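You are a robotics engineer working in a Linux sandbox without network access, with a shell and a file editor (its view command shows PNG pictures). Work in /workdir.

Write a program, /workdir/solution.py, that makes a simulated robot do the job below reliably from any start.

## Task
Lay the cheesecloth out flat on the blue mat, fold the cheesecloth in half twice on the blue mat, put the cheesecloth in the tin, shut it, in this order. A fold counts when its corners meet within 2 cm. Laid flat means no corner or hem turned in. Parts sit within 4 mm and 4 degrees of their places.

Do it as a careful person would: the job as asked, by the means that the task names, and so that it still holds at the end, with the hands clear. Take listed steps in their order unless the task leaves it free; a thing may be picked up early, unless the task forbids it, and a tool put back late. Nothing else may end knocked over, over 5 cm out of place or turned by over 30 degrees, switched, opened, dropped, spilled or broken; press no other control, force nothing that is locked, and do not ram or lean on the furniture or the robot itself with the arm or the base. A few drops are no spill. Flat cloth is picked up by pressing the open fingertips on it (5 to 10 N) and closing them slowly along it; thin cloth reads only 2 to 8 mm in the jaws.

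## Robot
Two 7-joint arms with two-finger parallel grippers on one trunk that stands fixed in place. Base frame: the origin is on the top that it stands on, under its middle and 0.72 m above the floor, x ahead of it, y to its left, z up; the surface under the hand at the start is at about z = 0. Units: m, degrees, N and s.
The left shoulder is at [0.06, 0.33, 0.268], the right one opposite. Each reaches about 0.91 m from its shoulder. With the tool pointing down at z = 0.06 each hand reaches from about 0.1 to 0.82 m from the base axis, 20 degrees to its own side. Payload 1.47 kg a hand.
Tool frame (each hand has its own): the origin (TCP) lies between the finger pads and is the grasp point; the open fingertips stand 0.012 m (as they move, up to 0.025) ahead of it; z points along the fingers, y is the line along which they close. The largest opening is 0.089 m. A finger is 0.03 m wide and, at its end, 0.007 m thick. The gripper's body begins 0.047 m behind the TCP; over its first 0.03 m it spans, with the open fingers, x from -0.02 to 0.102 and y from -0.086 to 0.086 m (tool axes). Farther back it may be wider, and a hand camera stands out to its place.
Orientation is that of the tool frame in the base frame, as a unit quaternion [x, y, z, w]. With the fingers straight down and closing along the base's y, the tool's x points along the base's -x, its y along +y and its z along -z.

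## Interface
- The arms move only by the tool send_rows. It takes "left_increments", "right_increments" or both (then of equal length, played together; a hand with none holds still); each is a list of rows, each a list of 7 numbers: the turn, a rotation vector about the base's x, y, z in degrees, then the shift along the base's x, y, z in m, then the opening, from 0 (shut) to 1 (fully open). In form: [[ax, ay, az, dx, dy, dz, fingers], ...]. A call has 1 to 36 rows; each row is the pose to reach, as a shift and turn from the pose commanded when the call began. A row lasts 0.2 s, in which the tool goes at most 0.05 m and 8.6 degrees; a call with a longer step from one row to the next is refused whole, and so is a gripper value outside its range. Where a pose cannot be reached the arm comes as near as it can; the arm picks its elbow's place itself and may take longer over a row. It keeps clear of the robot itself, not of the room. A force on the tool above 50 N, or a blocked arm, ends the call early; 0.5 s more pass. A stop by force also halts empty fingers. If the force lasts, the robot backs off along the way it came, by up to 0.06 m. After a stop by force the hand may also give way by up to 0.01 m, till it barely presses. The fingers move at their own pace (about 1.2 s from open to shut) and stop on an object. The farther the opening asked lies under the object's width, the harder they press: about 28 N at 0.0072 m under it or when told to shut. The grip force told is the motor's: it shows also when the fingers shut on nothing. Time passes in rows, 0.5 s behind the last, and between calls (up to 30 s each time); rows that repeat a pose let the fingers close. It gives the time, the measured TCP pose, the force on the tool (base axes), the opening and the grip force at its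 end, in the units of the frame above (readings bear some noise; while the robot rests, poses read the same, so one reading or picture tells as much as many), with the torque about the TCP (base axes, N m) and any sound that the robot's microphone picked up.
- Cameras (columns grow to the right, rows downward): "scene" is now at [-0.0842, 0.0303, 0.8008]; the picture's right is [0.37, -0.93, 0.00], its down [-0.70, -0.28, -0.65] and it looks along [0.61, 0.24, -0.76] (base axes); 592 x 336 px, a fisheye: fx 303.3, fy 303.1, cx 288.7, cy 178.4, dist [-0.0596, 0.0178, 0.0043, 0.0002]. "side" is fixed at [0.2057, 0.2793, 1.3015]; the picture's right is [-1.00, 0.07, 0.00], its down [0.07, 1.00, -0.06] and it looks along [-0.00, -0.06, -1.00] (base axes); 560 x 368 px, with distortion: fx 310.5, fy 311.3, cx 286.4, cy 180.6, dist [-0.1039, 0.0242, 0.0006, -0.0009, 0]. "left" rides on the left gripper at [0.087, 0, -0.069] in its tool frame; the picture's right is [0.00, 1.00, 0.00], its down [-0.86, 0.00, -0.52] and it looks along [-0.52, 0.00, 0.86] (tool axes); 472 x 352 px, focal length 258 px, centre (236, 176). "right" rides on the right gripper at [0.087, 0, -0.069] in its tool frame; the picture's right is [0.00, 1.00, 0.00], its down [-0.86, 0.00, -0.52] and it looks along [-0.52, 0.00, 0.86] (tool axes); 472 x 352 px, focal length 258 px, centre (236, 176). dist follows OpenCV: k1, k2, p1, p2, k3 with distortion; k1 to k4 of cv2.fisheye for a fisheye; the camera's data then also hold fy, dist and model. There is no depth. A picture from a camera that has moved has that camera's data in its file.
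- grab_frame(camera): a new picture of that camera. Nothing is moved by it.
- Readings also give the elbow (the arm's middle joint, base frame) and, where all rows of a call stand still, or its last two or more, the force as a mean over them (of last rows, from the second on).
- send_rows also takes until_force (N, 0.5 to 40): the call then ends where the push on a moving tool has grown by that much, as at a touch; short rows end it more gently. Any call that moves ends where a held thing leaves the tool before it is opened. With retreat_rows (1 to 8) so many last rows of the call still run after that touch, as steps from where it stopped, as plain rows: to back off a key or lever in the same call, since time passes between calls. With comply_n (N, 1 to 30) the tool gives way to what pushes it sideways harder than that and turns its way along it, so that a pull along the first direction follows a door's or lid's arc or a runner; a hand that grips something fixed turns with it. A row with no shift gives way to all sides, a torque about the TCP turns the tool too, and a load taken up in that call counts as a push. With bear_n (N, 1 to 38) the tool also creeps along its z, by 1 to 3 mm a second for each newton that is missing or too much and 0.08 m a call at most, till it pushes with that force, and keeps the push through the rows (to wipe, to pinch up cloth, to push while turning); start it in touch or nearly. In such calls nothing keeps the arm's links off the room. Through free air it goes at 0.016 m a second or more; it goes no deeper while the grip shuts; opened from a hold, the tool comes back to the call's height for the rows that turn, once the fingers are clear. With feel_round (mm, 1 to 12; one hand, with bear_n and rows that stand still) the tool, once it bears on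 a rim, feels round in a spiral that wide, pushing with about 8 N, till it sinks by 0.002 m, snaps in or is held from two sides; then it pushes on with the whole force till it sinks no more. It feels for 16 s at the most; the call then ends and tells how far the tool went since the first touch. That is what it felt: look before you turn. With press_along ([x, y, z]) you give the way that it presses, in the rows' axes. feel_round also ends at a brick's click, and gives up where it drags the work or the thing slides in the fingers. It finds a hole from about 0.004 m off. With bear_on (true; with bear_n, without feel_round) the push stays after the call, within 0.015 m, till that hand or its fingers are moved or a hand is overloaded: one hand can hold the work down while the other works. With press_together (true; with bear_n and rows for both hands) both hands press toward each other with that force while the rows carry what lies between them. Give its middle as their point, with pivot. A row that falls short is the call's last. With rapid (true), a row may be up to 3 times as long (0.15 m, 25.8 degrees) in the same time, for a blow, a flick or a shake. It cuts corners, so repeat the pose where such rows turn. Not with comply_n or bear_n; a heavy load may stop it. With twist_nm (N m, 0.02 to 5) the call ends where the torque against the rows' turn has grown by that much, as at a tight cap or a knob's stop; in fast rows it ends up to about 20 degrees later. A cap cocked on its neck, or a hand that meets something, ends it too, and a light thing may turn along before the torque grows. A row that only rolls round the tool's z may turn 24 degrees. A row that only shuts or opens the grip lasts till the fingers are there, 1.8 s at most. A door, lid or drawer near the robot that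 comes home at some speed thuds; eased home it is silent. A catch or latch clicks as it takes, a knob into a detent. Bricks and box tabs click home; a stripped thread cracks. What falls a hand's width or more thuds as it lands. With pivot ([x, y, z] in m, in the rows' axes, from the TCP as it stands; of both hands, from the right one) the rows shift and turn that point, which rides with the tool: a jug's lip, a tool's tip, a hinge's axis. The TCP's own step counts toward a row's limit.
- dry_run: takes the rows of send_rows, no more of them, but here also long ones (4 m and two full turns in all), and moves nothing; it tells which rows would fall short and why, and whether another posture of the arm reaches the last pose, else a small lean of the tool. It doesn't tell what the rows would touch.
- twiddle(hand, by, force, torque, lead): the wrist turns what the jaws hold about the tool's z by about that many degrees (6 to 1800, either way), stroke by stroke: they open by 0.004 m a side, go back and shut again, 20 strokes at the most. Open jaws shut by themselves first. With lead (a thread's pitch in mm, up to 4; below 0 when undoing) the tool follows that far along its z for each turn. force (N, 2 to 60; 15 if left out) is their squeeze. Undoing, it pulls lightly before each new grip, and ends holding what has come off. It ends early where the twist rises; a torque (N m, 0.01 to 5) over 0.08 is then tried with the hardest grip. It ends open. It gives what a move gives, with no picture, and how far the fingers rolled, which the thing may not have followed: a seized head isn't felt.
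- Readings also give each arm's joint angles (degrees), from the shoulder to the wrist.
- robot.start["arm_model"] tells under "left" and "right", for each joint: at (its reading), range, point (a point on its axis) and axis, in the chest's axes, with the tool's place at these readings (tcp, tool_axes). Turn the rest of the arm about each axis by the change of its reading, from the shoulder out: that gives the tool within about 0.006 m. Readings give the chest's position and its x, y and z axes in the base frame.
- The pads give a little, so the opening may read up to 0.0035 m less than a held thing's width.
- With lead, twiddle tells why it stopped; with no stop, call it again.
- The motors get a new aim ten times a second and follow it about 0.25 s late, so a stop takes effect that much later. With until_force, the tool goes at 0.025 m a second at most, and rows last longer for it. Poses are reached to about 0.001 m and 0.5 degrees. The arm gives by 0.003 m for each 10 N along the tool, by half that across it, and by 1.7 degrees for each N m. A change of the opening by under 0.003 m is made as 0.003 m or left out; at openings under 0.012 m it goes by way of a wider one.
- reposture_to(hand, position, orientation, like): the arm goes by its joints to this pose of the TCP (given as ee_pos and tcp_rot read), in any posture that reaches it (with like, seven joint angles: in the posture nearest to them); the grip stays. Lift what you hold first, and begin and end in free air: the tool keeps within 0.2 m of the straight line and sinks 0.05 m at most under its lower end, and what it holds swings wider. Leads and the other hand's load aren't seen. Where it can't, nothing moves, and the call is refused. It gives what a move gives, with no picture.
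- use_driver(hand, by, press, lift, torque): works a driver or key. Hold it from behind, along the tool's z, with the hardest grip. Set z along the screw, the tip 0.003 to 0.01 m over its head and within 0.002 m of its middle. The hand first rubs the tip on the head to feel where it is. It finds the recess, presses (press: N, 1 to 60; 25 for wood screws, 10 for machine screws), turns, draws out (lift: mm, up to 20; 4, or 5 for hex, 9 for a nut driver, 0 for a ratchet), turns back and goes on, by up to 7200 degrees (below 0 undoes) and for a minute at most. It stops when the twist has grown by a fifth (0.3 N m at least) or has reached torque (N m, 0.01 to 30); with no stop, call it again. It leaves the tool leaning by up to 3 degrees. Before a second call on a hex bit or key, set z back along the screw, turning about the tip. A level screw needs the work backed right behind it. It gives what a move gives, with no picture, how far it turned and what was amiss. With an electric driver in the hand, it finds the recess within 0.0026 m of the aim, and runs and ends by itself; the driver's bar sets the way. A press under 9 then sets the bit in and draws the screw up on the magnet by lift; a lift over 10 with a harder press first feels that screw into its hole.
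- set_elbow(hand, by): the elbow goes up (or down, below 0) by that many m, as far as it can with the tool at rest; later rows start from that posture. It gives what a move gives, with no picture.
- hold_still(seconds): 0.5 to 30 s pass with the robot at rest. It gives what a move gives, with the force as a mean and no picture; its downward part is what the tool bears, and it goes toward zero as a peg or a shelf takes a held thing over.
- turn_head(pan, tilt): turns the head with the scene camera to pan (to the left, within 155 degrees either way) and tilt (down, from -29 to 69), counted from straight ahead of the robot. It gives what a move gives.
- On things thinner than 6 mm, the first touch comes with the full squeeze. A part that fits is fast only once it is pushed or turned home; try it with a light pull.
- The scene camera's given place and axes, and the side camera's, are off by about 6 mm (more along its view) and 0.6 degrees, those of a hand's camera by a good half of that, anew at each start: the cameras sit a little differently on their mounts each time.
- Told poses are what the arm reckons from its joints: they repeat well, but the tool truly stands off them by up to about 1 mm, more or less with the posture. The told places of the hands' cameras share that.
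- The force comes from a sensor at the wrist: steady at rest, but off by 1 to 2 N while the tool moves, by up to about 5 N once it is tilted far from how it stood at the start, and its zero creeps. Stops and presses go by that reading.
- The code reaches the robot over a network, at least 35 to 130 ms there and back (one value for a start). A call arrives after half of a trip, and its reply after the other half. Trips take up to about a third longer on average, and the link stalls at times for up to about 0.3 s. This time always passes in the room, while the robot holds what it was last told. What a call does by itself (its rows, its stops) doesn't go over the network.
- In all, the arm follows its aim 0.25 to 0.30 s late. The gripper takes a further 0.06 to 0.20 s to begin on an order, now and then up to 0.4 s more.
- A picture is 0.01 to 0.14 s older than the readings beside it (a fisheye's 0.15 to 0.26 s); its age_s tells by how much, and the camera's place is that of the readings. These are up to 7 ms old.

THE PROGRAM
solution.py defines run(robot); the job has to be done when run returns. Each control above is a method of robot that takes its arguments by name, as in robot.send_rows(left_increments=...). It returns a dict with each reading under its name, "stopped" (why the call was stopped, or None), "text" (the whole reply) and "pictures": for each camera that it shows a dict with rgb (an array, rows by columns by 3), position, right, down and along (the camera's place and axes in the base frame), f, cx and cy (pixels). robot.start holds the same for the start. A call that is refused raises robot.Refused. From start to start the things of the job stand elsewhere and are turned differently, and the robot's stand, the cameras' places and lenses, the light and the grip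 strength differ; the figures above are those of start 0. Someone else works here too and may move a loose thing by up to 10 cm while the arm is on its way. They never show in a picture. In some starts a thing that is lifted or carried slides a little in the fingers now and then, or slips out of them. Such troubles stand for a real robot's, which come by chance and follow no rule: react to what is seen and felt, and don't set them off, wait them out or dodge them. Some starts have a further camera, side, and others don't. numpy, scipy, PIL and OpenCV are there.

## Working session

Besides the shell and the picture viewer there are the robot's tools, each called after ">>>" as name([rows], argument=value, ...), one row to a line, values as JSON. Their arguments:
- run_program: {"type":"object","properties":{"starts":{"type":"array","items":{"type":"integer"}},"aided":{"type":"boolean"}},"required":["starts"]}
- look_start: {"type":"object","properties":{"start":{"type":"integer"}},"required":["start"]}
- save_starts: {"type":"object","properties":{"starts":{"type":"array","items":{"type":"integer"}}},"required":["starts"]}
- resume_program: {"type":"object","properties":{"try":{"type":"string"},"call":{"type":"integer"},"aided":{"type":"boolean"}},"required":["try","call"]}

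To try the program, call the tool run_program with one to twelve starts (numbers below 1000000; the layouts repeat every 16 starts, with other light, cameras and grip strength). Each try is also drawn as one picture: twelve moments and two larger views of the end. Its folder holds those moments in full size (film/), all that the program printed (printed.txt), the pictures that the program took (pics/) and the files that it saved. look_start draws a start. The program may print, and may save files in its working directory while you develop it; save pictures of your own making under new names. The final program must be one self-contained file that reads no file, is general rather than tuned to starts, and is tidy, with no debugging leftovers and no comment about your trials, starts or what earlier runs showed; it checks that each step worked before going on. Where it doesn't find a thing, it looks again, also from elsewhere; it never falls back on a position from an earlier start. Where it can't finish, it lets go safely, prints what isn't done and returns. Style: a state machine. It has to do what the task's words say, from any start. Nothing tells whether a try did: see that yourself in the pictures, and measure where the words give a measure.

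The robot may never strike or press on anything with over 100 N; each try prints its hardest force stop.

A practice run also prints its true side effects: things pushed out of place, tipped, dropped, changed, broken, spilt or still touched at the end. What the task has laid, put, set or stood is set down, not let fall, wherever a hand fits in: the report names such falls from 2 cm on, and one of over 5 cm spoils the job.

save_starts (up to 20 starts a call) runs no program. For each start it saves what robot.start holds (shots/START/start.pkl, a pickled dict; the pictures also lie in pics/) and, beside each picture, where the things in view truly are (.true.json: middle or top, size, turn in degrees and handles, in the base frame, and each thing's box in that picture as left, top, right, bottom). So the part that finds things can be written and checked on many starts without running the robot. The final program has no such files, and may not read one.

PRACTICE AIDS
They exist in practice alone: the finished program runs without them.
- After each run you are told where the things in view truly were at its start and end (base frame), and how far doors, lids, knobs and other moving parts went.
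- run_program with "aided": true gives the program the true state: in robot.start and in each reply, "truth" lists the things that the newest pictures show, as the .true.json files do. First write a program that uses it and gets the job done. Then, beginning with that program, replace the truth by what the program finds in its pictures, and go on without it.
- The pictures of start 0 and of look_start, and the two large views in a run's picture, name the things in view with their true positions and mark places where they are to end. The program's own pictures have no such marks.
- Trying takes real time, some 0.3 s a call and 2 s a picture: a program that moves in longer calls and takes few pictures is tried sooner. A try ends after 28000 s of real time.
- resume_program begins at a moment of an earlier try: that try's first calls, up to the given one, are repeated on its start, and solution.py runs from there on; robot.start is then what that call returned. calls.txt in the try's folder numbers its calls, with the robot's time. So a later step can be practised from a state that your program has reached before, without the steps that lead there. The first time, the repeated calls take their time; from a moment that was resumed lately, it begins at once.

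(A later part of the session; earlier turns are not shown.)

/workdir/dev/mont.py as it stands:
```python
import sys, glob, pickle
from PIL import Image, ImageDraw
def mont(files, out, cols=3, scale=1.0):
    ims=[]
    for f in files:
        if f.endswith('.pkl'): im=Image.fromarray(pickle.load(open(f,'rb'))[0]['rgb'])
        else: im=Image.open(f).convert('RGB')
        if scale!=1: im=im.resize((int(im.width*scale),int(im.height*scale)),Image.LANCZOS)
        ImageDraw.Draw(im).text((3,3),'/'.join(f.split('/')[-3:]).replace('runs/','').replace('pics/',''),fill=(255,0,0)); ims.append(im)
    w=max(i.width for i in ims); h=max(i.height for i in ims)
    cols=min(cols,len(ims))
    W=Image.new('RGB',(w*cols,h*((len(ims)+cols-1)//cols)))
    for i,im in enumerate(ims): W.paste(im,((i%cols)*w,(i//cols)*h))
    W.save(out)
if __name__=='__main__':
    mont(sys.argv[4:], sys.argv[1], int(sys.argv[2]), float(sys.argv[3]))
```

```bash
cd /workdir; python3 dev/seq.py runs/034_*; for n in 152 159; do echo == $n; grep -h "RES\|PRINT" runs/034_start$n/log.txt | cut -c1-230; done; ls runs/034_start152 runs/034_start159 | tr '\n' ' '
```

```text
034_start150 
   H@23 p29 d T p31 s350 hv S p29 L@48 s213 [13:open 1.0] F1@59 p24/29 s278 [14:6,8] F2@77 sc65 sc43 [20:8] ST@104 sc41 !a layer was missed! [24:11] ST@117 sc41 cs [30:17]
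034_start151 
   H@23 p29 d T p29 s361 hv S p32 L@48 s212 [13:open 1.0] F1@60 p29/29 s280 [14:1,2] F2@77 sc108 sc59 [18:16] ST@99 sc52 cs [24:9]
034_start152 
   H@21 p27 d T p27 s367 hv S p27 L@46 s213 [12:open 0.99] F1@58 p27/27 !the right hand holds no clot! [13:12,50] !the cloth does not lie as it! 
   H@77 p40 d T p32 s218 d T p27 s378 hv S p27 L@118 s214 [18:open 0.98] F1@129 p27/27 s270 [19:7,8] F2@146 sc64 sc44 [25:8] ST@173 sc44 cs [31:39] !the packet does not lie fold! !lay the cloth out flat, fold!
034_start153 
   H@21 p30 d T p70 s371 hv S p30 L@46 s212 [12:open 1.0] F1@57 p30/30 s278 [13:5,8] F2@75 sc104 sc111 [17:21] ST@97 sc48 !a layer was missed! [21:30] ST@110 sc41 cs [27:36]
034_start154 
   H@21 p28 d T p35 s346 hv S p28 L@46 s212 [12:open 0.98] F1@56 p28/28 s281 [13:8,8] F2@74 sc38 sc35 [19:12] ST@101 sc53 cs [25:24]
034_start155 
   H@21 p0 !the heap was missed! 
   H@28 p24 d T p44 s331 d T p27 s334 d T p41 s359 hv S p31 L@80 s213 [15:open 0.99] F1@90 p27/27 s282 [16:4,5] F2@108 sc68 sc119 [20:19] ST@130 sc51 cs [26:12] !the packet does not lie fold!
034_start156 
   H@21 p29 d T p29 s324 d T p24 s310 d T p24 s350 hv S p29 L@74 !the hands would come too nea! 
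   H@83 p29 d T p24 s320 d T p33 s353 hv S p33 L@120 s199 [19:open 0.98] !the cloth does not lie as it! 
   H@137 p29 d T p35 s373 hv S p68 L@166 s171 !the hands do not hold the en! !lay the cloth out flat, fold!
034_start157 
   H@21 p28 d T p28 s362 hv S p28 L@46 s213 [12:open 1.0] F1@58 p28/28 s280 [13:4,7] F2@75 sc105 sc112 [17:15] ST@97 sc53 !a layer was missed! [21:13] ST@111 sc47 cs [27:7]
034_start158 
   H@21 p24 d T p29 s363 hv S p29 L@46 s213 [12:open 1.0] F1@58 p29/29 s281 [13:4,5] F2@75 sc109 sc61 [19:127] ST@102 sc35 !a layer was missed! [23:118] ST@116 sc48 cs [29:133] !the packet does not lie fold!
034_start159 
   H@21 p33 d T p33 s305 d T p33 s323 d T p29 s340 hv S p29 L@74 s200 [14:open 0.96] F1@85 p29/29 s271 [15:2,9] F2@102 sc92 sc29 [19:178] ST@124 sc40 !a layer was missed! [23:169] ST@138 sc40 cs [29:179] !the packet does not lie fold!
034_start162 
   H@21 p31 d T p31 s315 d T p28 s316 d T p28 s361 hv S p31 L@73 s213 [14:open 1.0] F1@84 p25/25 s266 [15:1,6] F2@101 sc64 sc64 [21:10] ST@128 sc39 !a layer was missed! [25:9] ST@142 sc48 cs [31:12]
034_start163 
   H@21 p28 d T p28 s366 hv S p32 L@46 s213 [12:open 0.99] F1@58 p28/28 s269 [13:9,9] F2@75 sc52 sc44 [17:10] ST@97 sc64 !a layer was missed! [21:20] ST@111 sc44 cs [27:23]
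== 152
PRINT fold_once: the right hand holds no cloth
PRINT assess: the cloth does not lie as it should
RES fold2 fast 0
RES strip hand [0.43  0.226 0.246] [0.448 0.387 0.004] [[7, -4, 0], [9, -297, 4], [2, -298, 0]] 2D 298 3D 298 g 0.0888 0.0888 -0.4 [0.05, 0.08, -0.01]
RES scooped hand [0.443 0.128 0.004] [0.452 0.382 0.004] [[7, -3, 0], [8, -258, 5], [2, -258, 0]] 2D 258 3D 258 g 0.0064 0.0044 11.1 [0.02, 0.13, 0.05]
RES peek hand [0.44  0.171 0.052] [0.453 0.385 0.004] [[7, -3, 0], [4, -218, 52], [-2, -218, 45]] 2D 218 3D 224 g 0.006 0.0044 -0.3 [0.03, 0.03, 0.0]
RES land hand [0.441 0.348 0.014] [0.454 0.384 0.004] [[7, -4, 0], [5, -39, 13], [-2, -40, 8]] 2D 40 3D 41 g 0.0052 0.0044 3.2 [0.02, -0.01, -0.01]
RES open hand [0.44  0.367 0.015] [0.455 0.385 0.004] [[7, -4, 0], [5, -10, 20], [-1, -21, 21]] 2D 21 3D 30 g 0.0396 0.0396 0.1 [0.02, -0.03, -0.01]
RES pin [0.3294 0.3662 0.0168]
RES swept hand [0.441 0.416 0.011] [0.453 0.389 0.004] [[8, -3, 0], [6, 2, 2], [1, -5, 12]] 2D 9 3D 14 g 0.0396 0.0396 -0.3 [0.0, 0.03, 0.01]
RES lifted hand [0.442 0.401 0.043] [0.454 0.389 0.004] [[7, -3, 0], [6, -2, 13], [0, -7, 15]] 2D 8 3D 17 g 0.0396 0.0396 -0.4 [0.05, 0.02, -0.01]
RES pressed hand [0.44  0.4   0.056] [0.453 0.389 0.004] [[7, -3, 0], [7, 0, 10], [1, -6, 13]] 2D 8 3D 15 g 0.0396 0.0396 -0.3 [0.06, 0.04, -0.01]
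RES stow 0.035
RES scooped hand [0.434 0.369 0.005] [0.436 0.372 0.004] [[4, -7, 0], [4, -2, 16], [5, -2, 22]] 2D 8 3D 23 g 0.0044 0.0888 11.9 [-0.1, 0.08, -0.02]
RES peek hand [0.401 0.341 0.055] [0.447 0.385 0.004] [[-39, -48, 50], [-39, -43, 65], [-38, -43, 72]] 2D 62 3D 92 g 0.0036 0.0888 -0.5 [-0.11, 0.09, -0.02]
RES hang hand [0.284 0.523 0.261] [0.384 0.551 0.033] [[-94, -33, 227], [-92, -26, 241], [-91, -25, 248]] 2D 100 3D 265 g 0.0036 0.0888 -0.7 [-0.04, 0.08, -0.04]
RES land hand [0.393 0.633 0.017] [0.426 0.609 0.005] [[-26, 20, 10], [-25, 27, 25], [-23, 27, 31]] 2D 37 3D 47 g 0.0036 0.0888 -0.1 [0.0, 0.13, -0.08]
RES freed hand [0.402 0.641 0.071] [0.426 0.609 0.005] [[-16, 29, 0], [-13, 36, 15], [-15, 31, 20]] 2D 38 3D 41 g 0.0244 0.0888 -0.9 [-0.07, 0.17, -0.06]
RES pressed hand [0.407 0.624 0.094] [0.426 0.609 0.005] [[-20, 27, 0], [-11, 37, 10], [-13, 31, 14]] 2D 39 3D 40 g 0.0 0.0888 -0.5 [0.06, 0.1, -0.02]
PRINT check_stowed: the packet does not lie folded in the tin
PRINT Not done: lay the cloth out flat, fold it once, fold it again, put it in the tin, shut the tin
PRINT ['give_up'] 1403
== 159
RES fold2 fast 1
RES strip hand [0.431 0.225 0.246] [0.454 0.382 0.004] [[2, -1, 5], [3, -296, 7], [-5, -293, 0]] 2D 296 3D 296 g 0.0889 0.0889 -0.3 [0.08, 0.0, -0.02]
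RES scooped hand [0.444 0.119 0.004] [0.456 0.378 0.004] [[3, -1, 5], [1, -261, 26], [-8, -263, 0]] 2D 263 3D 263 g 0.0092 0.0029 12.2 [-0.11, 0.09, 0.05]
RES open hand [0.437 0.37  0.008] [0.457 0.385 0.004] [[2, -3, 11], [-5, -4, 11], [-99, -148, 9]] 2D 178 3D 178 g 0.0405 0.0396 1.8 [-0.01, 0.01, 0.0]
RES pin [0.327  0.3619 0.0159]
RES swept hand [0.44  0.412 0.01 ] [0.458 0.384 0.004] [[3, -1, 3], [-2, -1, 4], [-103, -146, 9]] 2D 180 3D 180 g 0.0405 0.0396 -0.3 [0.02, 0.0, -0.01]
RES lifted hand [0.439 0.395 0.044] [0.458 0.384 0.004] [[3, -1, 3], [-2, -1, 4], [-103, -146, 9]] 2D 180 3D 180 g 0.0405 0.0396 0.0 [-0.05, 0.03, -0.01]
RES pressed hand [0.44  0.397 0.053] [0.459 0.385 0.004] [[3, -2, 3], [-3, -2, 4], [-116, -135, 12]] 2D 178 3D 179 g 0.0405 0.0396 -0.6 [0.0, -0.03, -0.02]
RES stow 0.03
RES scooped hand [0.445 0.364 0.005] [0.445 0.367 0.004] [[1, -2, 1], [0, 1, 9], [-97, -110, 12]] 2D 147 3D 147 g 0.004 0.0889 13.1 [0.03, 0.01, -0.05]
PRINT stow: a layer was missed
RES stow 0.03
RES scooped hand [0.444 0.362 0.005] [0.446 0.362 0.004] [[1, -1, 2], [5, 4, 24], [-92, -99, 12]] 2D 141 3D 142 g 0.004 0.0889 11.8 [0.09, 0.03, -0.07]
RES peek hand [0.408 0.33  0.053] [0.426 0.329 0.045] [[-15, 0, 9], [-10, 6, 33], [-79, -72, -29]] 2D 107 3D 121 g 0.0035 0.0889 -0.5 [-0.09, 0.06, -0.01]
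RES hang hand [0.284 0.524 0.266] [0.354 0.6   0.034] [[-67, -77, 232], [-60, -69, 256], [-99, -117, 93]] 2D 153 3D 272 g 0.0035 0.0889 -0.4 [-0.05, 0.06, -0.02]
RES land hand [0.398 0.636 0.016] [0.436 0.586 0.005] [[-35, 49, 12], [-28, 57, 35], [-148, -45, 16]] 2D 157 3D 159 g 0.0035 0.0889 -0.2 [-0.09, 0.02, 0.0]
RES freed hand [0.405 0.645 0.071] [0.436 0.586 0.005] [[-23, 63, 0], [-16, 73, 14], [-149, -46, 16]] 2D 178 3D 178 g 0.024 0.0889 0.0 [-0.07, -0.02, 0.01]
RES pressed hand [0.38  0.6   0.092] [0.437 0.586 0.005] [[-23, 63, 0], [-14, 74, 14], [-148, -45, 16]] 2D 179 3D 179 g 0.0 0.0889 0.4 [0.02, 0.04, -0.04]
PRINT check_stowed: the packet does not lie folded in the tin
PRINT ['check_stowed'] 1212
runs/034_start152: calls.txt film film.png log.txt moves.txt p001_survey_right.pkl p002_survey_right.pkl p003_survey_right.pkl p004_survey_right.pkl p005_survey_left.pkl p006_survey_left.pkl p007_survey_left.pkl p008_survey_left.pkl p009_assess_right.pkl p010_take_trailing_corner_left.pkl p011_take_side_corner_left.pkl p012_assess_right.pkl p013_assess_left.pkl p014_assess_right.pkl p015_take_trailing_corner_right.pkl p016_take_trailing_corner_left.pkl p017_take_side_corner_left.pkl p018_assess_right.pkl p019_assess_left.pkl p020_fold_twice_left.pkl p021_fold_twice_left.pkl p022_fold_twice_left.pkl p023_open_left.pkl p024_lifted_left.pkl p025_assess_left.pkl p026_stow_left.pkl p027_stow_left.pkl p028_stow_left.pkl p029_hang_left.pkl p030_freed_left.pkl p031_check_stowed_left.pkl p032_check_stowed_left.pkl pics printed.txt solution.py  runs/034_start159: calls.txt film film.png log.txt moves.txt p001_survey_right.pkl p002_survey_right.pkl p003_survey_right.pkl p004_survey_right.pkl p005_survey_left.pkl p006_survey_left.pkl p007_survey_left.pkl p008_survey_left.pkl p009_assess_right.pkl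 p010_take_trailing_corner_left.pkl p011_take_trailing_corner_right.pkl p012_take_trailing_corner_left.pkl p013_take_side_corner_left.pkl p014_assess_right.pkl p015_assess_left.pkl p016_fold_twice_left.pkl p017_open_left.pkl p018_lifted_left.pkl p019_assess_left.pkl p020_stow_left.pkl p021_stow_left.pkl p022_stow_left.pkl p023_assess_left.pkl p024_stow_left.pkl p025_stow_left.pkl p026_stow_left.pkl p027_hang_left.pkl p028_freed_left.pkl p029_check_stowed_left.pkl p030_check_stowed_left.pkl pics printed.txt solution.py 
```

```bash
cd /workdir/dev; R=../runs/034_start; python3 mont.py /tmp/m1.png 4 1.0 ${R}152/p026_stow_left.pkl ${R}152/p027_stow_left.pkl ${R}152/p028_stow_left.pkl ${R}152/p029_hang_left.pkl ${R}152/p030_freed_left.pkl ${R}152/p031_check_stowed_left.pkl ${R}158/p019_assess_left.pkl ${R}159/p019_assess_left.pkl ${R}151/p018_assess_left.pkl ${R}151/p021_stow_left.pkl ${R}151/p022_hang_left.pkl ${R}151/p024_check_stowed_left.pkl; ls ${R}151 | tr '\n' ' '
```

```text
calls.txt film film.png log.txt moves.txt p001_survey_right.pkl p002_survey_right.pkl p003_survey_right.pkl p004_survey_right.pkl p005_survey_left.pkl p006_survey_left.pkl p007_survey_left.pkl p008_survey_left.pkl p009_assess_right.pkl p010_assess_right.pkl p011_take_trailing_corner_left.pkl p012_take_side_corner_left.pkl p013_assess_right.pkl p014_assess_left.pkl p015_fold_twice_left.pkl p016_open_left.pkl p017_lifted_left.pkl p018_assess_left.pkl p019_stow_left.pkl p020_stow_left.pkl p021_stow_left.pkl p022_hang_left.pkl p023_freed_left.pkl p024_check_stowed_left.pkl p025_check_stowed_left.pkl pics printed.txt solution.py 
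```

View /tmp/m1.png

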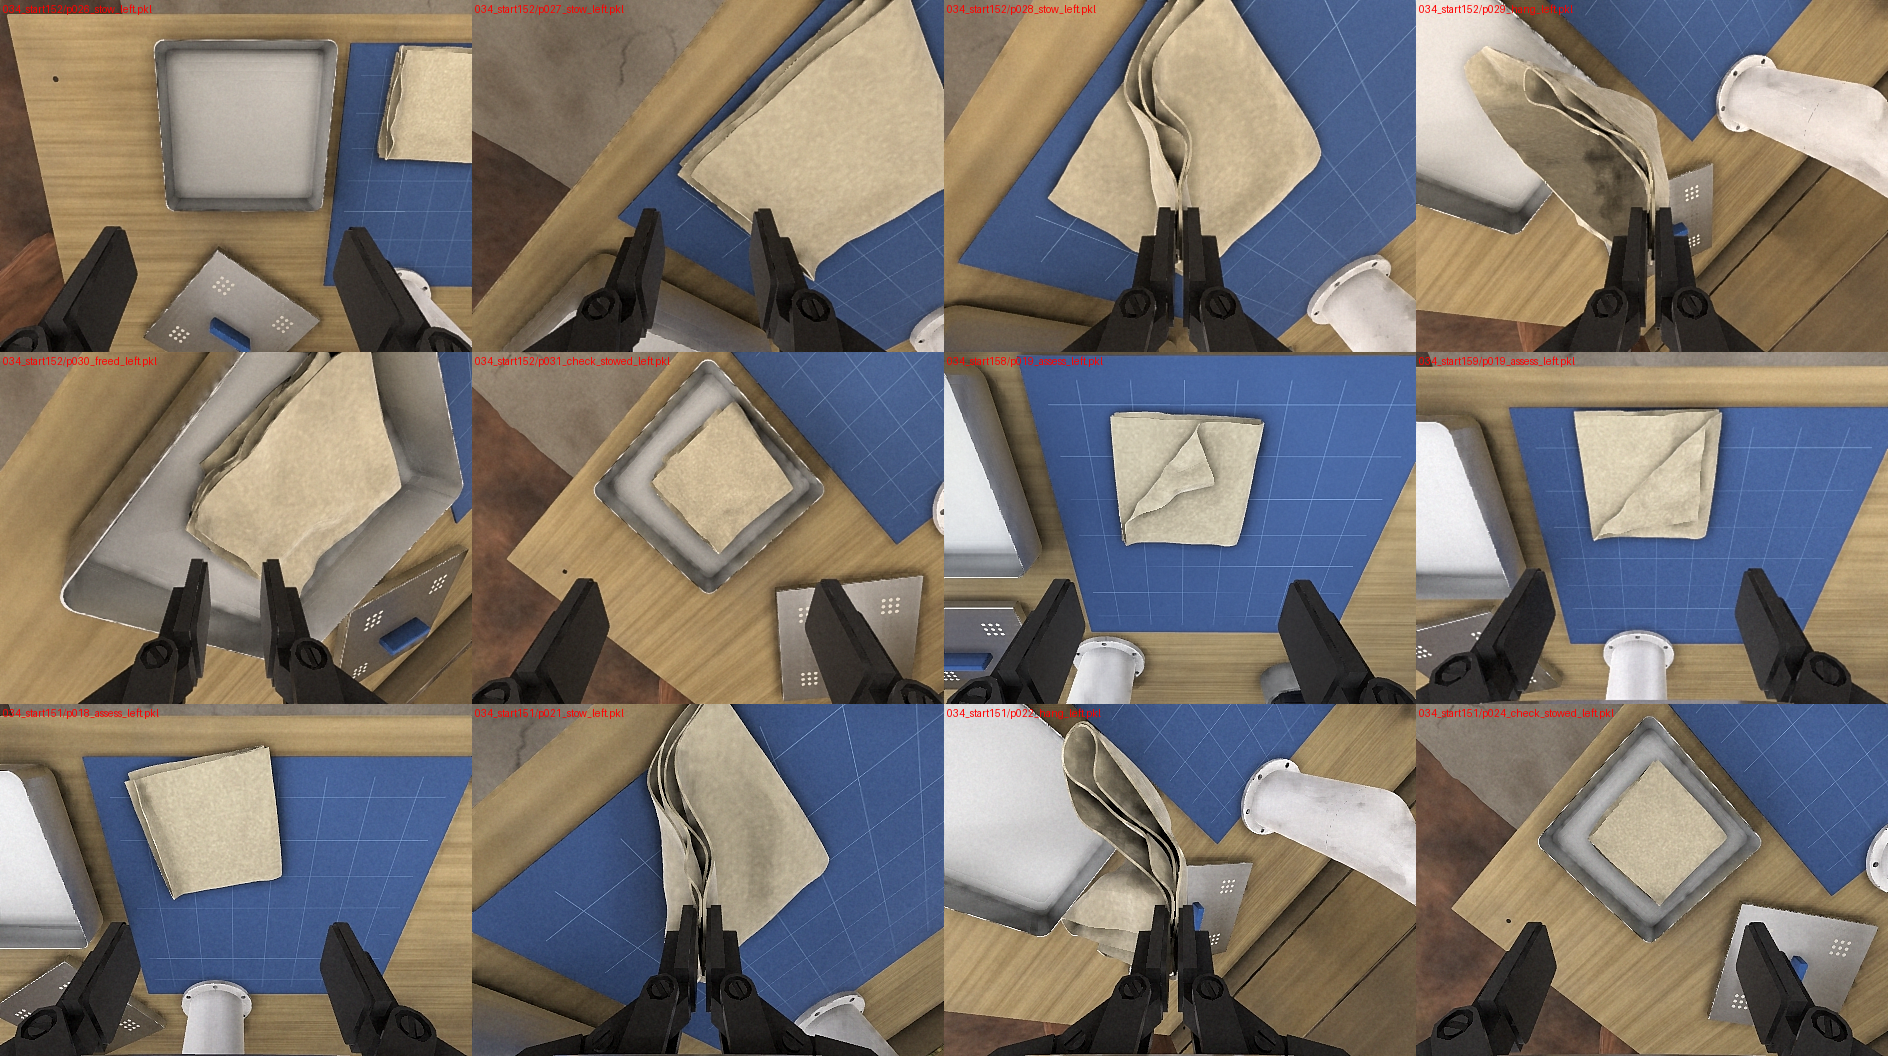

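```bash
cd /workdir; for n in 150 151 153 154 155 157 162 163; do echo == $n; grep -h "RES\|PRINT" runs/034_start$n/log.txt | sed -n '/RES pressed/,$p' | cut -c5-190; done
```

```text
== 150
pressed hand [0.451 0.335 0.055] [0.46  0.325 0.004] [[8, -1, 0], [5, 2, 8], [2, -4, 13]] 2D 8 3D 15 g 0.0396 0.0403 0.0 [0.01, 0.04, 0.0]
stow 0.03
scooped hand [0.448 0.305 0.006] [0.447 0.311 0.004] [[4, -7, 5], [2, -3, 9], [5, -4, 19]] 2D 8 3D 20 g 0.0041 0.0888 12.0 [0.04, -0.01, 0.0]
T stow: a layer was missed
stow 0.03
scooped hand [0.443 0.3   0.005] [0.442 0.303 0.007] [[8, -1, 13], [6, 3, 20], [10, -2, 25]] 2D 10 3D 27 g 0.0041 0.0888 10.4 [0.03, 0.01, 0.0]
peek hand [0.411 0.27  0.055] [0.41  0.273 0.056] [[7, -1, 13], [6, 3, 21], [10, -1, 25]] 2D 10 3D 27 g 0.0036 0.0888 0.2 [0.08, 0.0, -0.03]
hang hand [0.335 0.473 0.265] [0.334 0.476 0.266] [[9, 0, 13], [8, 4, 20], [13, 1, 24]] 2D 13 3D 27 g 0.0036 0.0888 0.6 [0.13, -0.14, 0.01]
land hand [0.448 0.586 0.017] [0.447 0.589 0.017] [[9, 0, 13], [8, 4, 20], [13, 1, 25]] 2D 13 3D 28 g 0.0036 0.0888 1.3 [0.05, -0.14, 0.02]
freed hand [0.457 0.595 0.072] [0.46  0.603 0.005] [[8, 1, 3], [15, 6, 12], [14, -5, 14]] 2D 16 3D 20 g 0.0235 0.0888 0.6 [0.05, -0.1, 0.03]
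pressed hand [0.46  0.595 0.093] [0.46  0.603 0.005] [[9, 2, 3], [16, 7, 9], [15, -4, 12]] 2D 17 3D 20 g 0.0 0.0888 0.4 [0.02, -0.04, -0.01]
T ['check_stowed'] 931
== 151
pressed hand [0.436 0.387 0.055] [0.449 0.407 0.004] [[1, -1, 2], [-7, 3, 5], [-2, -12, 20]] 2D 16 3D 23 g 0.04 0.0403 0.2 [-0.05, 0.01, 0.01]
stow 0.04
scooped hand [0.427 0.378 0.005] [0.432 0.376 0.005] [[2, -1, 2], [-6, 6, 5], [2, 7, 31]] 2D 11 3D 32 g 0.0052 0.0887 12.6 [-0.12, -0.06, 0.05]
peek hand [0.4   0.341 0.054] [0.405 0.339 0.053] [[2, 0, 3], [-6, 6, 5], [2, 9, 32]] 2D 10 3D 33 g 0.0043 0.0887 -0.9 [-0.13, -0.16, 0.08]
hang hand [0.284 0.523 0.256] [0.289 0.52  0.255] [[3, -1, 3], [-4, 7, 5], [7, 10, 31]] 2D 12 3D 33 g 0.004 0.0887 -1.1 [-0.17, -0.21, 0.18]
land hand [0.39  0.63  0.016] [0.395 0.627 0.015] [[3, -1, 3], [-4, 7, 5], [6, 10, 31]] 2D 12 3D 33 g 0.0043 0.0887 -0.3 [-0.13, -0.18, 0.16]
freed hand [0.398 0.638 0.071] [0.415 0.646 0.005] [[3, 4, 0], [-3, 7, 0], [1, 5, 19]] 2D 8 3D 20 g 0.0236 0.0887 -1.0 [-0.19, -0.2, 0.13]
pressed hand [0.407 0.642 0.093] [0.415 0.646 0.005] [[3, 5, 0], [-3, 8, 0], [1, 6, 15]] 2D 9 3D 16 g 0.0 0.0887 0.0 [-0.06, 0.03, -0.01]
T ['check_stowed'] 931
== 153
pressed hand [0.448 0.338 0.054] [0.448 0.368 0.004] [[8, 0, 2], [3, 0, 4], [6, -20, 23]] 2D 21 3D 31 g 0.0396 0.04 0.9 [-0.03, 0.01, 0.0]
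stow 0.03
scooped hand [0.444 0.344 0.006] [0.437 0.353 0.003] [[8, -2, 0], [2, -4, 6], [11, -2, 32]] 2D 11 3D 34 g 0.0048 0.0888 12.8 [-0.02, -0.04, 0.0]
T stow: a layer was missed
stow 0.03
scooped hand [0.442 0.35  0.006] [0.44  0.352 0.006] [[6, -4, -2], [2, -1, 2], [10, 3, 29]] 2D 10 3D 32 g 0.0041 0.0888 12.2 [-0.09, 0.11, 0.01]
peek hand [0.42  0.313 0.055] [0.418 0.316 0.055] [[5, -5, -8], [2, -1, 3], [10, 3, 30]] 2D 10 3D 39 g 0.0037 0.0888 0.5 [-0.06, 0.02, 0.0]
hang hand [0.335 0.472 0.266] [0.335 0.475 0.265] [[3, -7, -8], [2, -1, 3], [12, 3, 29]] 2D 13 3D 39 g 0.0037 0.0888 1.0 [0.02, -0.05, 0.05]
land hand [0.449 0.586 0.016] [0.449 0.589 0.015] [[2, -8, -8], [2, -2, 3], [11, 3, 30]] 2D 14 3D 41 g 0.0037 0.0888 1.6 [-0.03, -0.06, 0.06]
freed hand [0.457 0.595 0.071] [0.467 0.598 0.008] [[-15, -18, -1], [6, 11, 7], [9, 5, 17]] 2D 36 3D 38 g 0.0241 0.0888 1.2 [-0.02, -0.05, 0.02]
pressed hand [0.458 0.588 0.094] [0.468 0.599 0.007] [[-16, -19, 0], [5, 10, -2], [9, 5, 15]] 2D 36 3D 38 g 0.0 0.0888 0.5 [-0.05, 0.05, 0.0]
T ['check_stowed'] 870
== 154
pressed hand [0.451 0.335 0.054] [0.459 0.323 0.004] [[8, 0, 0], [6, 0, 2], [-4, -2, 17]] 2D 12 3D 21 g 0.0399 0.0395 0.1 [0.03, -0.09, -0.02]
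stow 0.04
scooped hand [0.44  0.297 0.005] [0.438 0.301 0.005] [[4, -4, -1], [4, -2, 5], [4, 5, 29]] 2D 9 3D 31 g 0.0053 0.0886 10.9 [0.12, -0.08, -0.02]
peek hand [0.406 0.268 0.054] [0.404 0.272 0.054] [[4, -4, -1], [4, -2, 5], [5, 5, 29]] 2D 9 3D 31 g 0.0049 0.0886 -0.2 [0.13, -0.13, -0.01]
hang hand [0.336 0.472 0.255] [0.334 0.476 0.255] [[4, -5, -2], [5, -2, 5], [7, 7, 28]] 2D 12 3D 32 g 0.0049 0.0886 -0.3 [0.13, -0.09, -0.03]
land hand [0.441 0.579 0.017] [0.44  0.583 0.017] [[4, -5, -2], [4, -2, 4], [7, 7, 28]] 2D 12 3D 32 g 0.0049 0.0886 0.2 [0.14, -0.15, -0.01]
freed hand [0.45  0.587 0.072] [0.443 0.592 0.01 ] [[7, 2, -5], [20, 11, 4], [17, 8, 18]] 2D 23 3D 26 g 0.0245 0.0886 -0.6 [0.13, -0.05, -0.06]
pressed hand [0.445 0.589 0.093] [0.443 0.594 0.005] [[9, -5, 0], [22, 10, 0], [17, 8, 15]] 2D 24 3D 24 g 0.0 0.0886 0.4 [0.08, -0.01, -0.02]
T ['check_stowed'] 864
== 155
pressed hand [0.443 0.34  0.055] [0.46  0.352 0.004] [[2, -1, 1], [-9, -7, 8], [-14, -12, 20]] 2D 19 3D 27 g 0.0394 0.0394 0.0 [-0.01, 0.01, 0.0]
stow 0.035
scooped hand [0.443 0.324 0.006] [0.442 0.327 0.005] [[2, -2, 1], [2, 1, 11], [0, 4, 20]] 2D 6 3D 20 g 0.0051 0.0887 9.7 [-0.24, 0.16, 0.02]
peek hand [0.411 0.291 0.054] [0.409 0.294 0.053] [[2, -1, 1], [2, 2, 12], [1, 5, 20]] 2D 6 3D 21 g 0.0041 0.0887 -1.0 [-0.05, 0.01, 0.0]
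hang hand [0.334 0.472 0.26 ] [0.332 0.475 0.26 ] [[2, -2, 1], [4, 2, 11], [3, 6, 19]] 2D 8 3D 20 g 0.0041 0.0887 -0.7 [-0.03, -0.02, 0.03]
land hand [0.445 0.582 0.017] [0.443 0.585 0.016] [[3, -2, 1], [4, 2, 11], [3, 6, 19]] 2D 8 3D 20 g 0.0041 0.0887 -0.2 [-0.03, 0.02, 0.02]
freed hand [0.453 0.59  0.072] [0.463 0.6   0.005] [[1, 2, 0], [-7, -4, 15], [-8, -5, 19]] 2D 11 3D 22 g 0.0235 0.0887 -0.8 [-0.05, 0.04, 0.0]
pressed hand [0.451 0.59  0.094] [0.464 0.601 0.005] [[4, 2, 0], [-6, -3, 11], [-7, -3, 14]] 2D 12 3D 18 g 0.0 0.0887 -0.3 [-0.03, 0.01, -0.01]
T check_stowed: the packet does not lie folded in the tin
T ['check_stowed'] 1184
== 157
pressed hand [0.441 0.286 0.054] [0.447 0.302 0.004] [[3, -1, 1], [-4, 1, 13], [-9, -10, 20]] 2D 15 3D 24 g 0.0403 0.04 0.2 [0.05, -0.01, -0.02]
stow 0.04
scooped hand [0.431 0.268 0.006] [0.432 0.271 0.004] [[3, -3, 1], [-1, 8, 25], [-1, 6, 28]] 2D 12 3D 29 g 0.0053 0.0887 11.5 [0.11, 0.03, -0.05]
T stow: a layer was missed
stow 0.04
scooped hand [0.433 0.263 0.005] [0.43  0.268 0.007] [[6, -1, 7], [6, 8, 32], [8, 5, 37]] 2D 10 3D 38 g 0.0047 0.0887 11.2 [0.2, 0.13, -0.09]
peek hand [0.406 0.226 0.054] [0.403 0.23  0.056] [[6, -1, 6], [7, 9, 31], [9, 6, 37]] 2D 11 3D 39 g 0.0043 0.0887 0.2 [0.12, -0.06, -0.02]
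hang hand [0.286 0.422 0.255] [0.285 0.427 0.257] [[6, -2, 6], [11, 9, 30], [13, 7, 36]] 2D 15 3D 39 g 0.0043 0.0887 0.0 [0.12, -0.03, 0.02]
land hand [0.392 0.528 0.016] [0.39  0.533 0.018] [[6, -2, 6], [11, 9, 30], [13, 7, 36]] 2D 15 3D 39 g 0.0043 0.0887 0.7 [0.08, -0.01, 0.01]
freed hand [0.4   0.536 0.071] [0.419 0.556 0.005] [[4, 3, 0], [2, 6, 13], [2, 1, 15]] 2D 6 3D 15 g 0.0239 0.0887 0.1 [0.12, -0.01, -0.03]
pressed hand [0.412 0.55  0.094] [0.42  0.556 0.005] [[4, 4, 0], [2, 7, 11], [1, 1, 14]] 2D 7 3D 15 g 0.0 0.0887 0.0 [0.04, -0.04, -0.01]
T ['check_stowed'] 930
== 162
pressed hand [0.439 0.393 0.055] [0.453 0.383 0.004] [[4, -2, 1], [5, 2, 8], [2, -8, 15]] 2D 10 3D 17 g 0.0403 0.0395 -0.3 [0.0, 0.07, 0.02]
stow 0.03
scooped hand [0.438 0.366 0.006] [0.44  0.368 0.004] [[3, -3, 7], [0, 0, 11], [5, -1, 22]] 2D 5 3D 23 g 0.0039 0.0888 11.7 [-0.02, 0.09, 0.02]
T stow: a layer was missed
stow 0.03
scooped hand [0.437 0.362 0.005] [0.437 0.364 0.008] [[5, -4, -1], [5, 5, 20], [8, 0, 23]] 2D 9 3D 25 g 0.0048 0.0888 12.9 [-0.03, 0.1, -0.01]
peek hand [0.405 0.331 0.054] [0.405 0.333 0.057] [[5, -4, -1], [5, 5, 19], [9, 0, 23]] 2D 9 3D 25 g 0.0039 0.0888 -0.5 [-0.02, 0.05, 0.02]
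hang hand [0.285 0.524 0.265] [0.286 0.527 0.268] [[4, -5, -1], [5, 6, 18], [10, 1, 22]] 2D 11 3D 25 g 0.0039 0.0888 -0.6 [0.08, 0.03, 0.0]
land hand [0.398 0.637 0.017] [0.398 0.64  0.02 ] [[5, -5, -2], [6, 6, 18], [10, 1, 22]] 2D 11 3D 25 g 0.0039 0.0888 0.0 [-0.01, 0.02, 0.03]
freed hand [0.405 0.645 0.071] [0.412 0.656 0.005] [[5, -2, 0], [9, 4, 14], [9, -9, 20]] 2D 13 3D 24 g 0.0235 0.0888 -0.7 [0.02, 0.05, 0.02]
pressed hand [0.409 0.646 0.093] [0.413 0.657 0.005] [[4, -2, 0], [8, 4, 13], [9, -8, 16]] 2D 12 3D 20 g 0.0 0.0888 -0.4 [0.05, 0.07, 0.01]
T ['check_stowed'] 1125
== 163
pressed hand [0.443 0.394 0.054] [0.448 0.392 0.004] [[5, -2, 0], [3, 1, 10], [-5, -3, 15]] 2D 10 3D 18 g 0.0396 0.04 -0.4 [-0.02, -0.05, -0.02]
stow 0.04
scooped hand [0.429 0.366 0.006] [0.43  0.369 0.004] [[5, -5, 0], [6, -1, 23], [1, 4, 31]] 2D 10 3D 33 g 0.0064 0.0884 10.6 [-0.02, 0.08, -0.06]
T stow: a layer was missed
stow 0.04
scooped hand [0.433 0.361 0.005] [0.429 0.366 0.004] [[6, -5, 2], [10, 4, 31], [9, 5, 38]] 2D 11 3D 39 g 0.0044 0.0884 13.1 [0.06, 0.13, -0.07]
peek hand [0.401 0.327 0.053] [0.398 0.332 0.052] [[6, -5, 2], [10, 4, 31], [9, 5, 38]] 2D 11 3D 39 g 0.004 0.0884 -0.3 [0.0, 0.09, -0.04]
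hang hand [0.285 0.522 0.255] [0.283 0.527 0.253] [[6, -6, 2], [13, 6, 30], [12, 7, 37]] 2D 14 3D 40 g 0.004 0.0884 -0.8 [0.06, 0.07, -0.03]
land hand [0.391 0.629 0.016] [0.389 0.633 0.015] [[6, -5, 2], [13, 6, 30], [12, 7, 36]] 2D 14 3D 39 g 0.004 0.0884 -0.2 [0.01, 0.06, -0.01]
freed hand [0.4   0.638 0.071] [0.409 0.653 0.005] [[1, -11, 1], [7, 4, 26], [7, -2, 26]] 2D 16 3D 30 g 0.024 0.0884 -0.5 [-0.02, 0.13, -0.06]
pressed hand [0.404 0.642 0.093] [0.409 0.653 0.005] [[-3, -12, 1], [10, 7, 15], [9, 0, 16]] 2D 23 3D 27 g 0.0 0.0884 -0.1 [-0.09, 0.06, -0.01]
T ['check_stowed'] 895
```

```bash
cd /workdir/dev; R=../runs/034_start; f=""; for n in 150 153 154 163; do f="$f $(ls ${R}$n/p*_stow_left.pkl | tail -2) $(ls ${R}$n/p*_hang_left.pkl) $(ls ${R}$n/p*_freed_left.pkl)"; done; python3 mont.py /tmp/m1.png 4 1.0 $f
```

```text
(no output)
```

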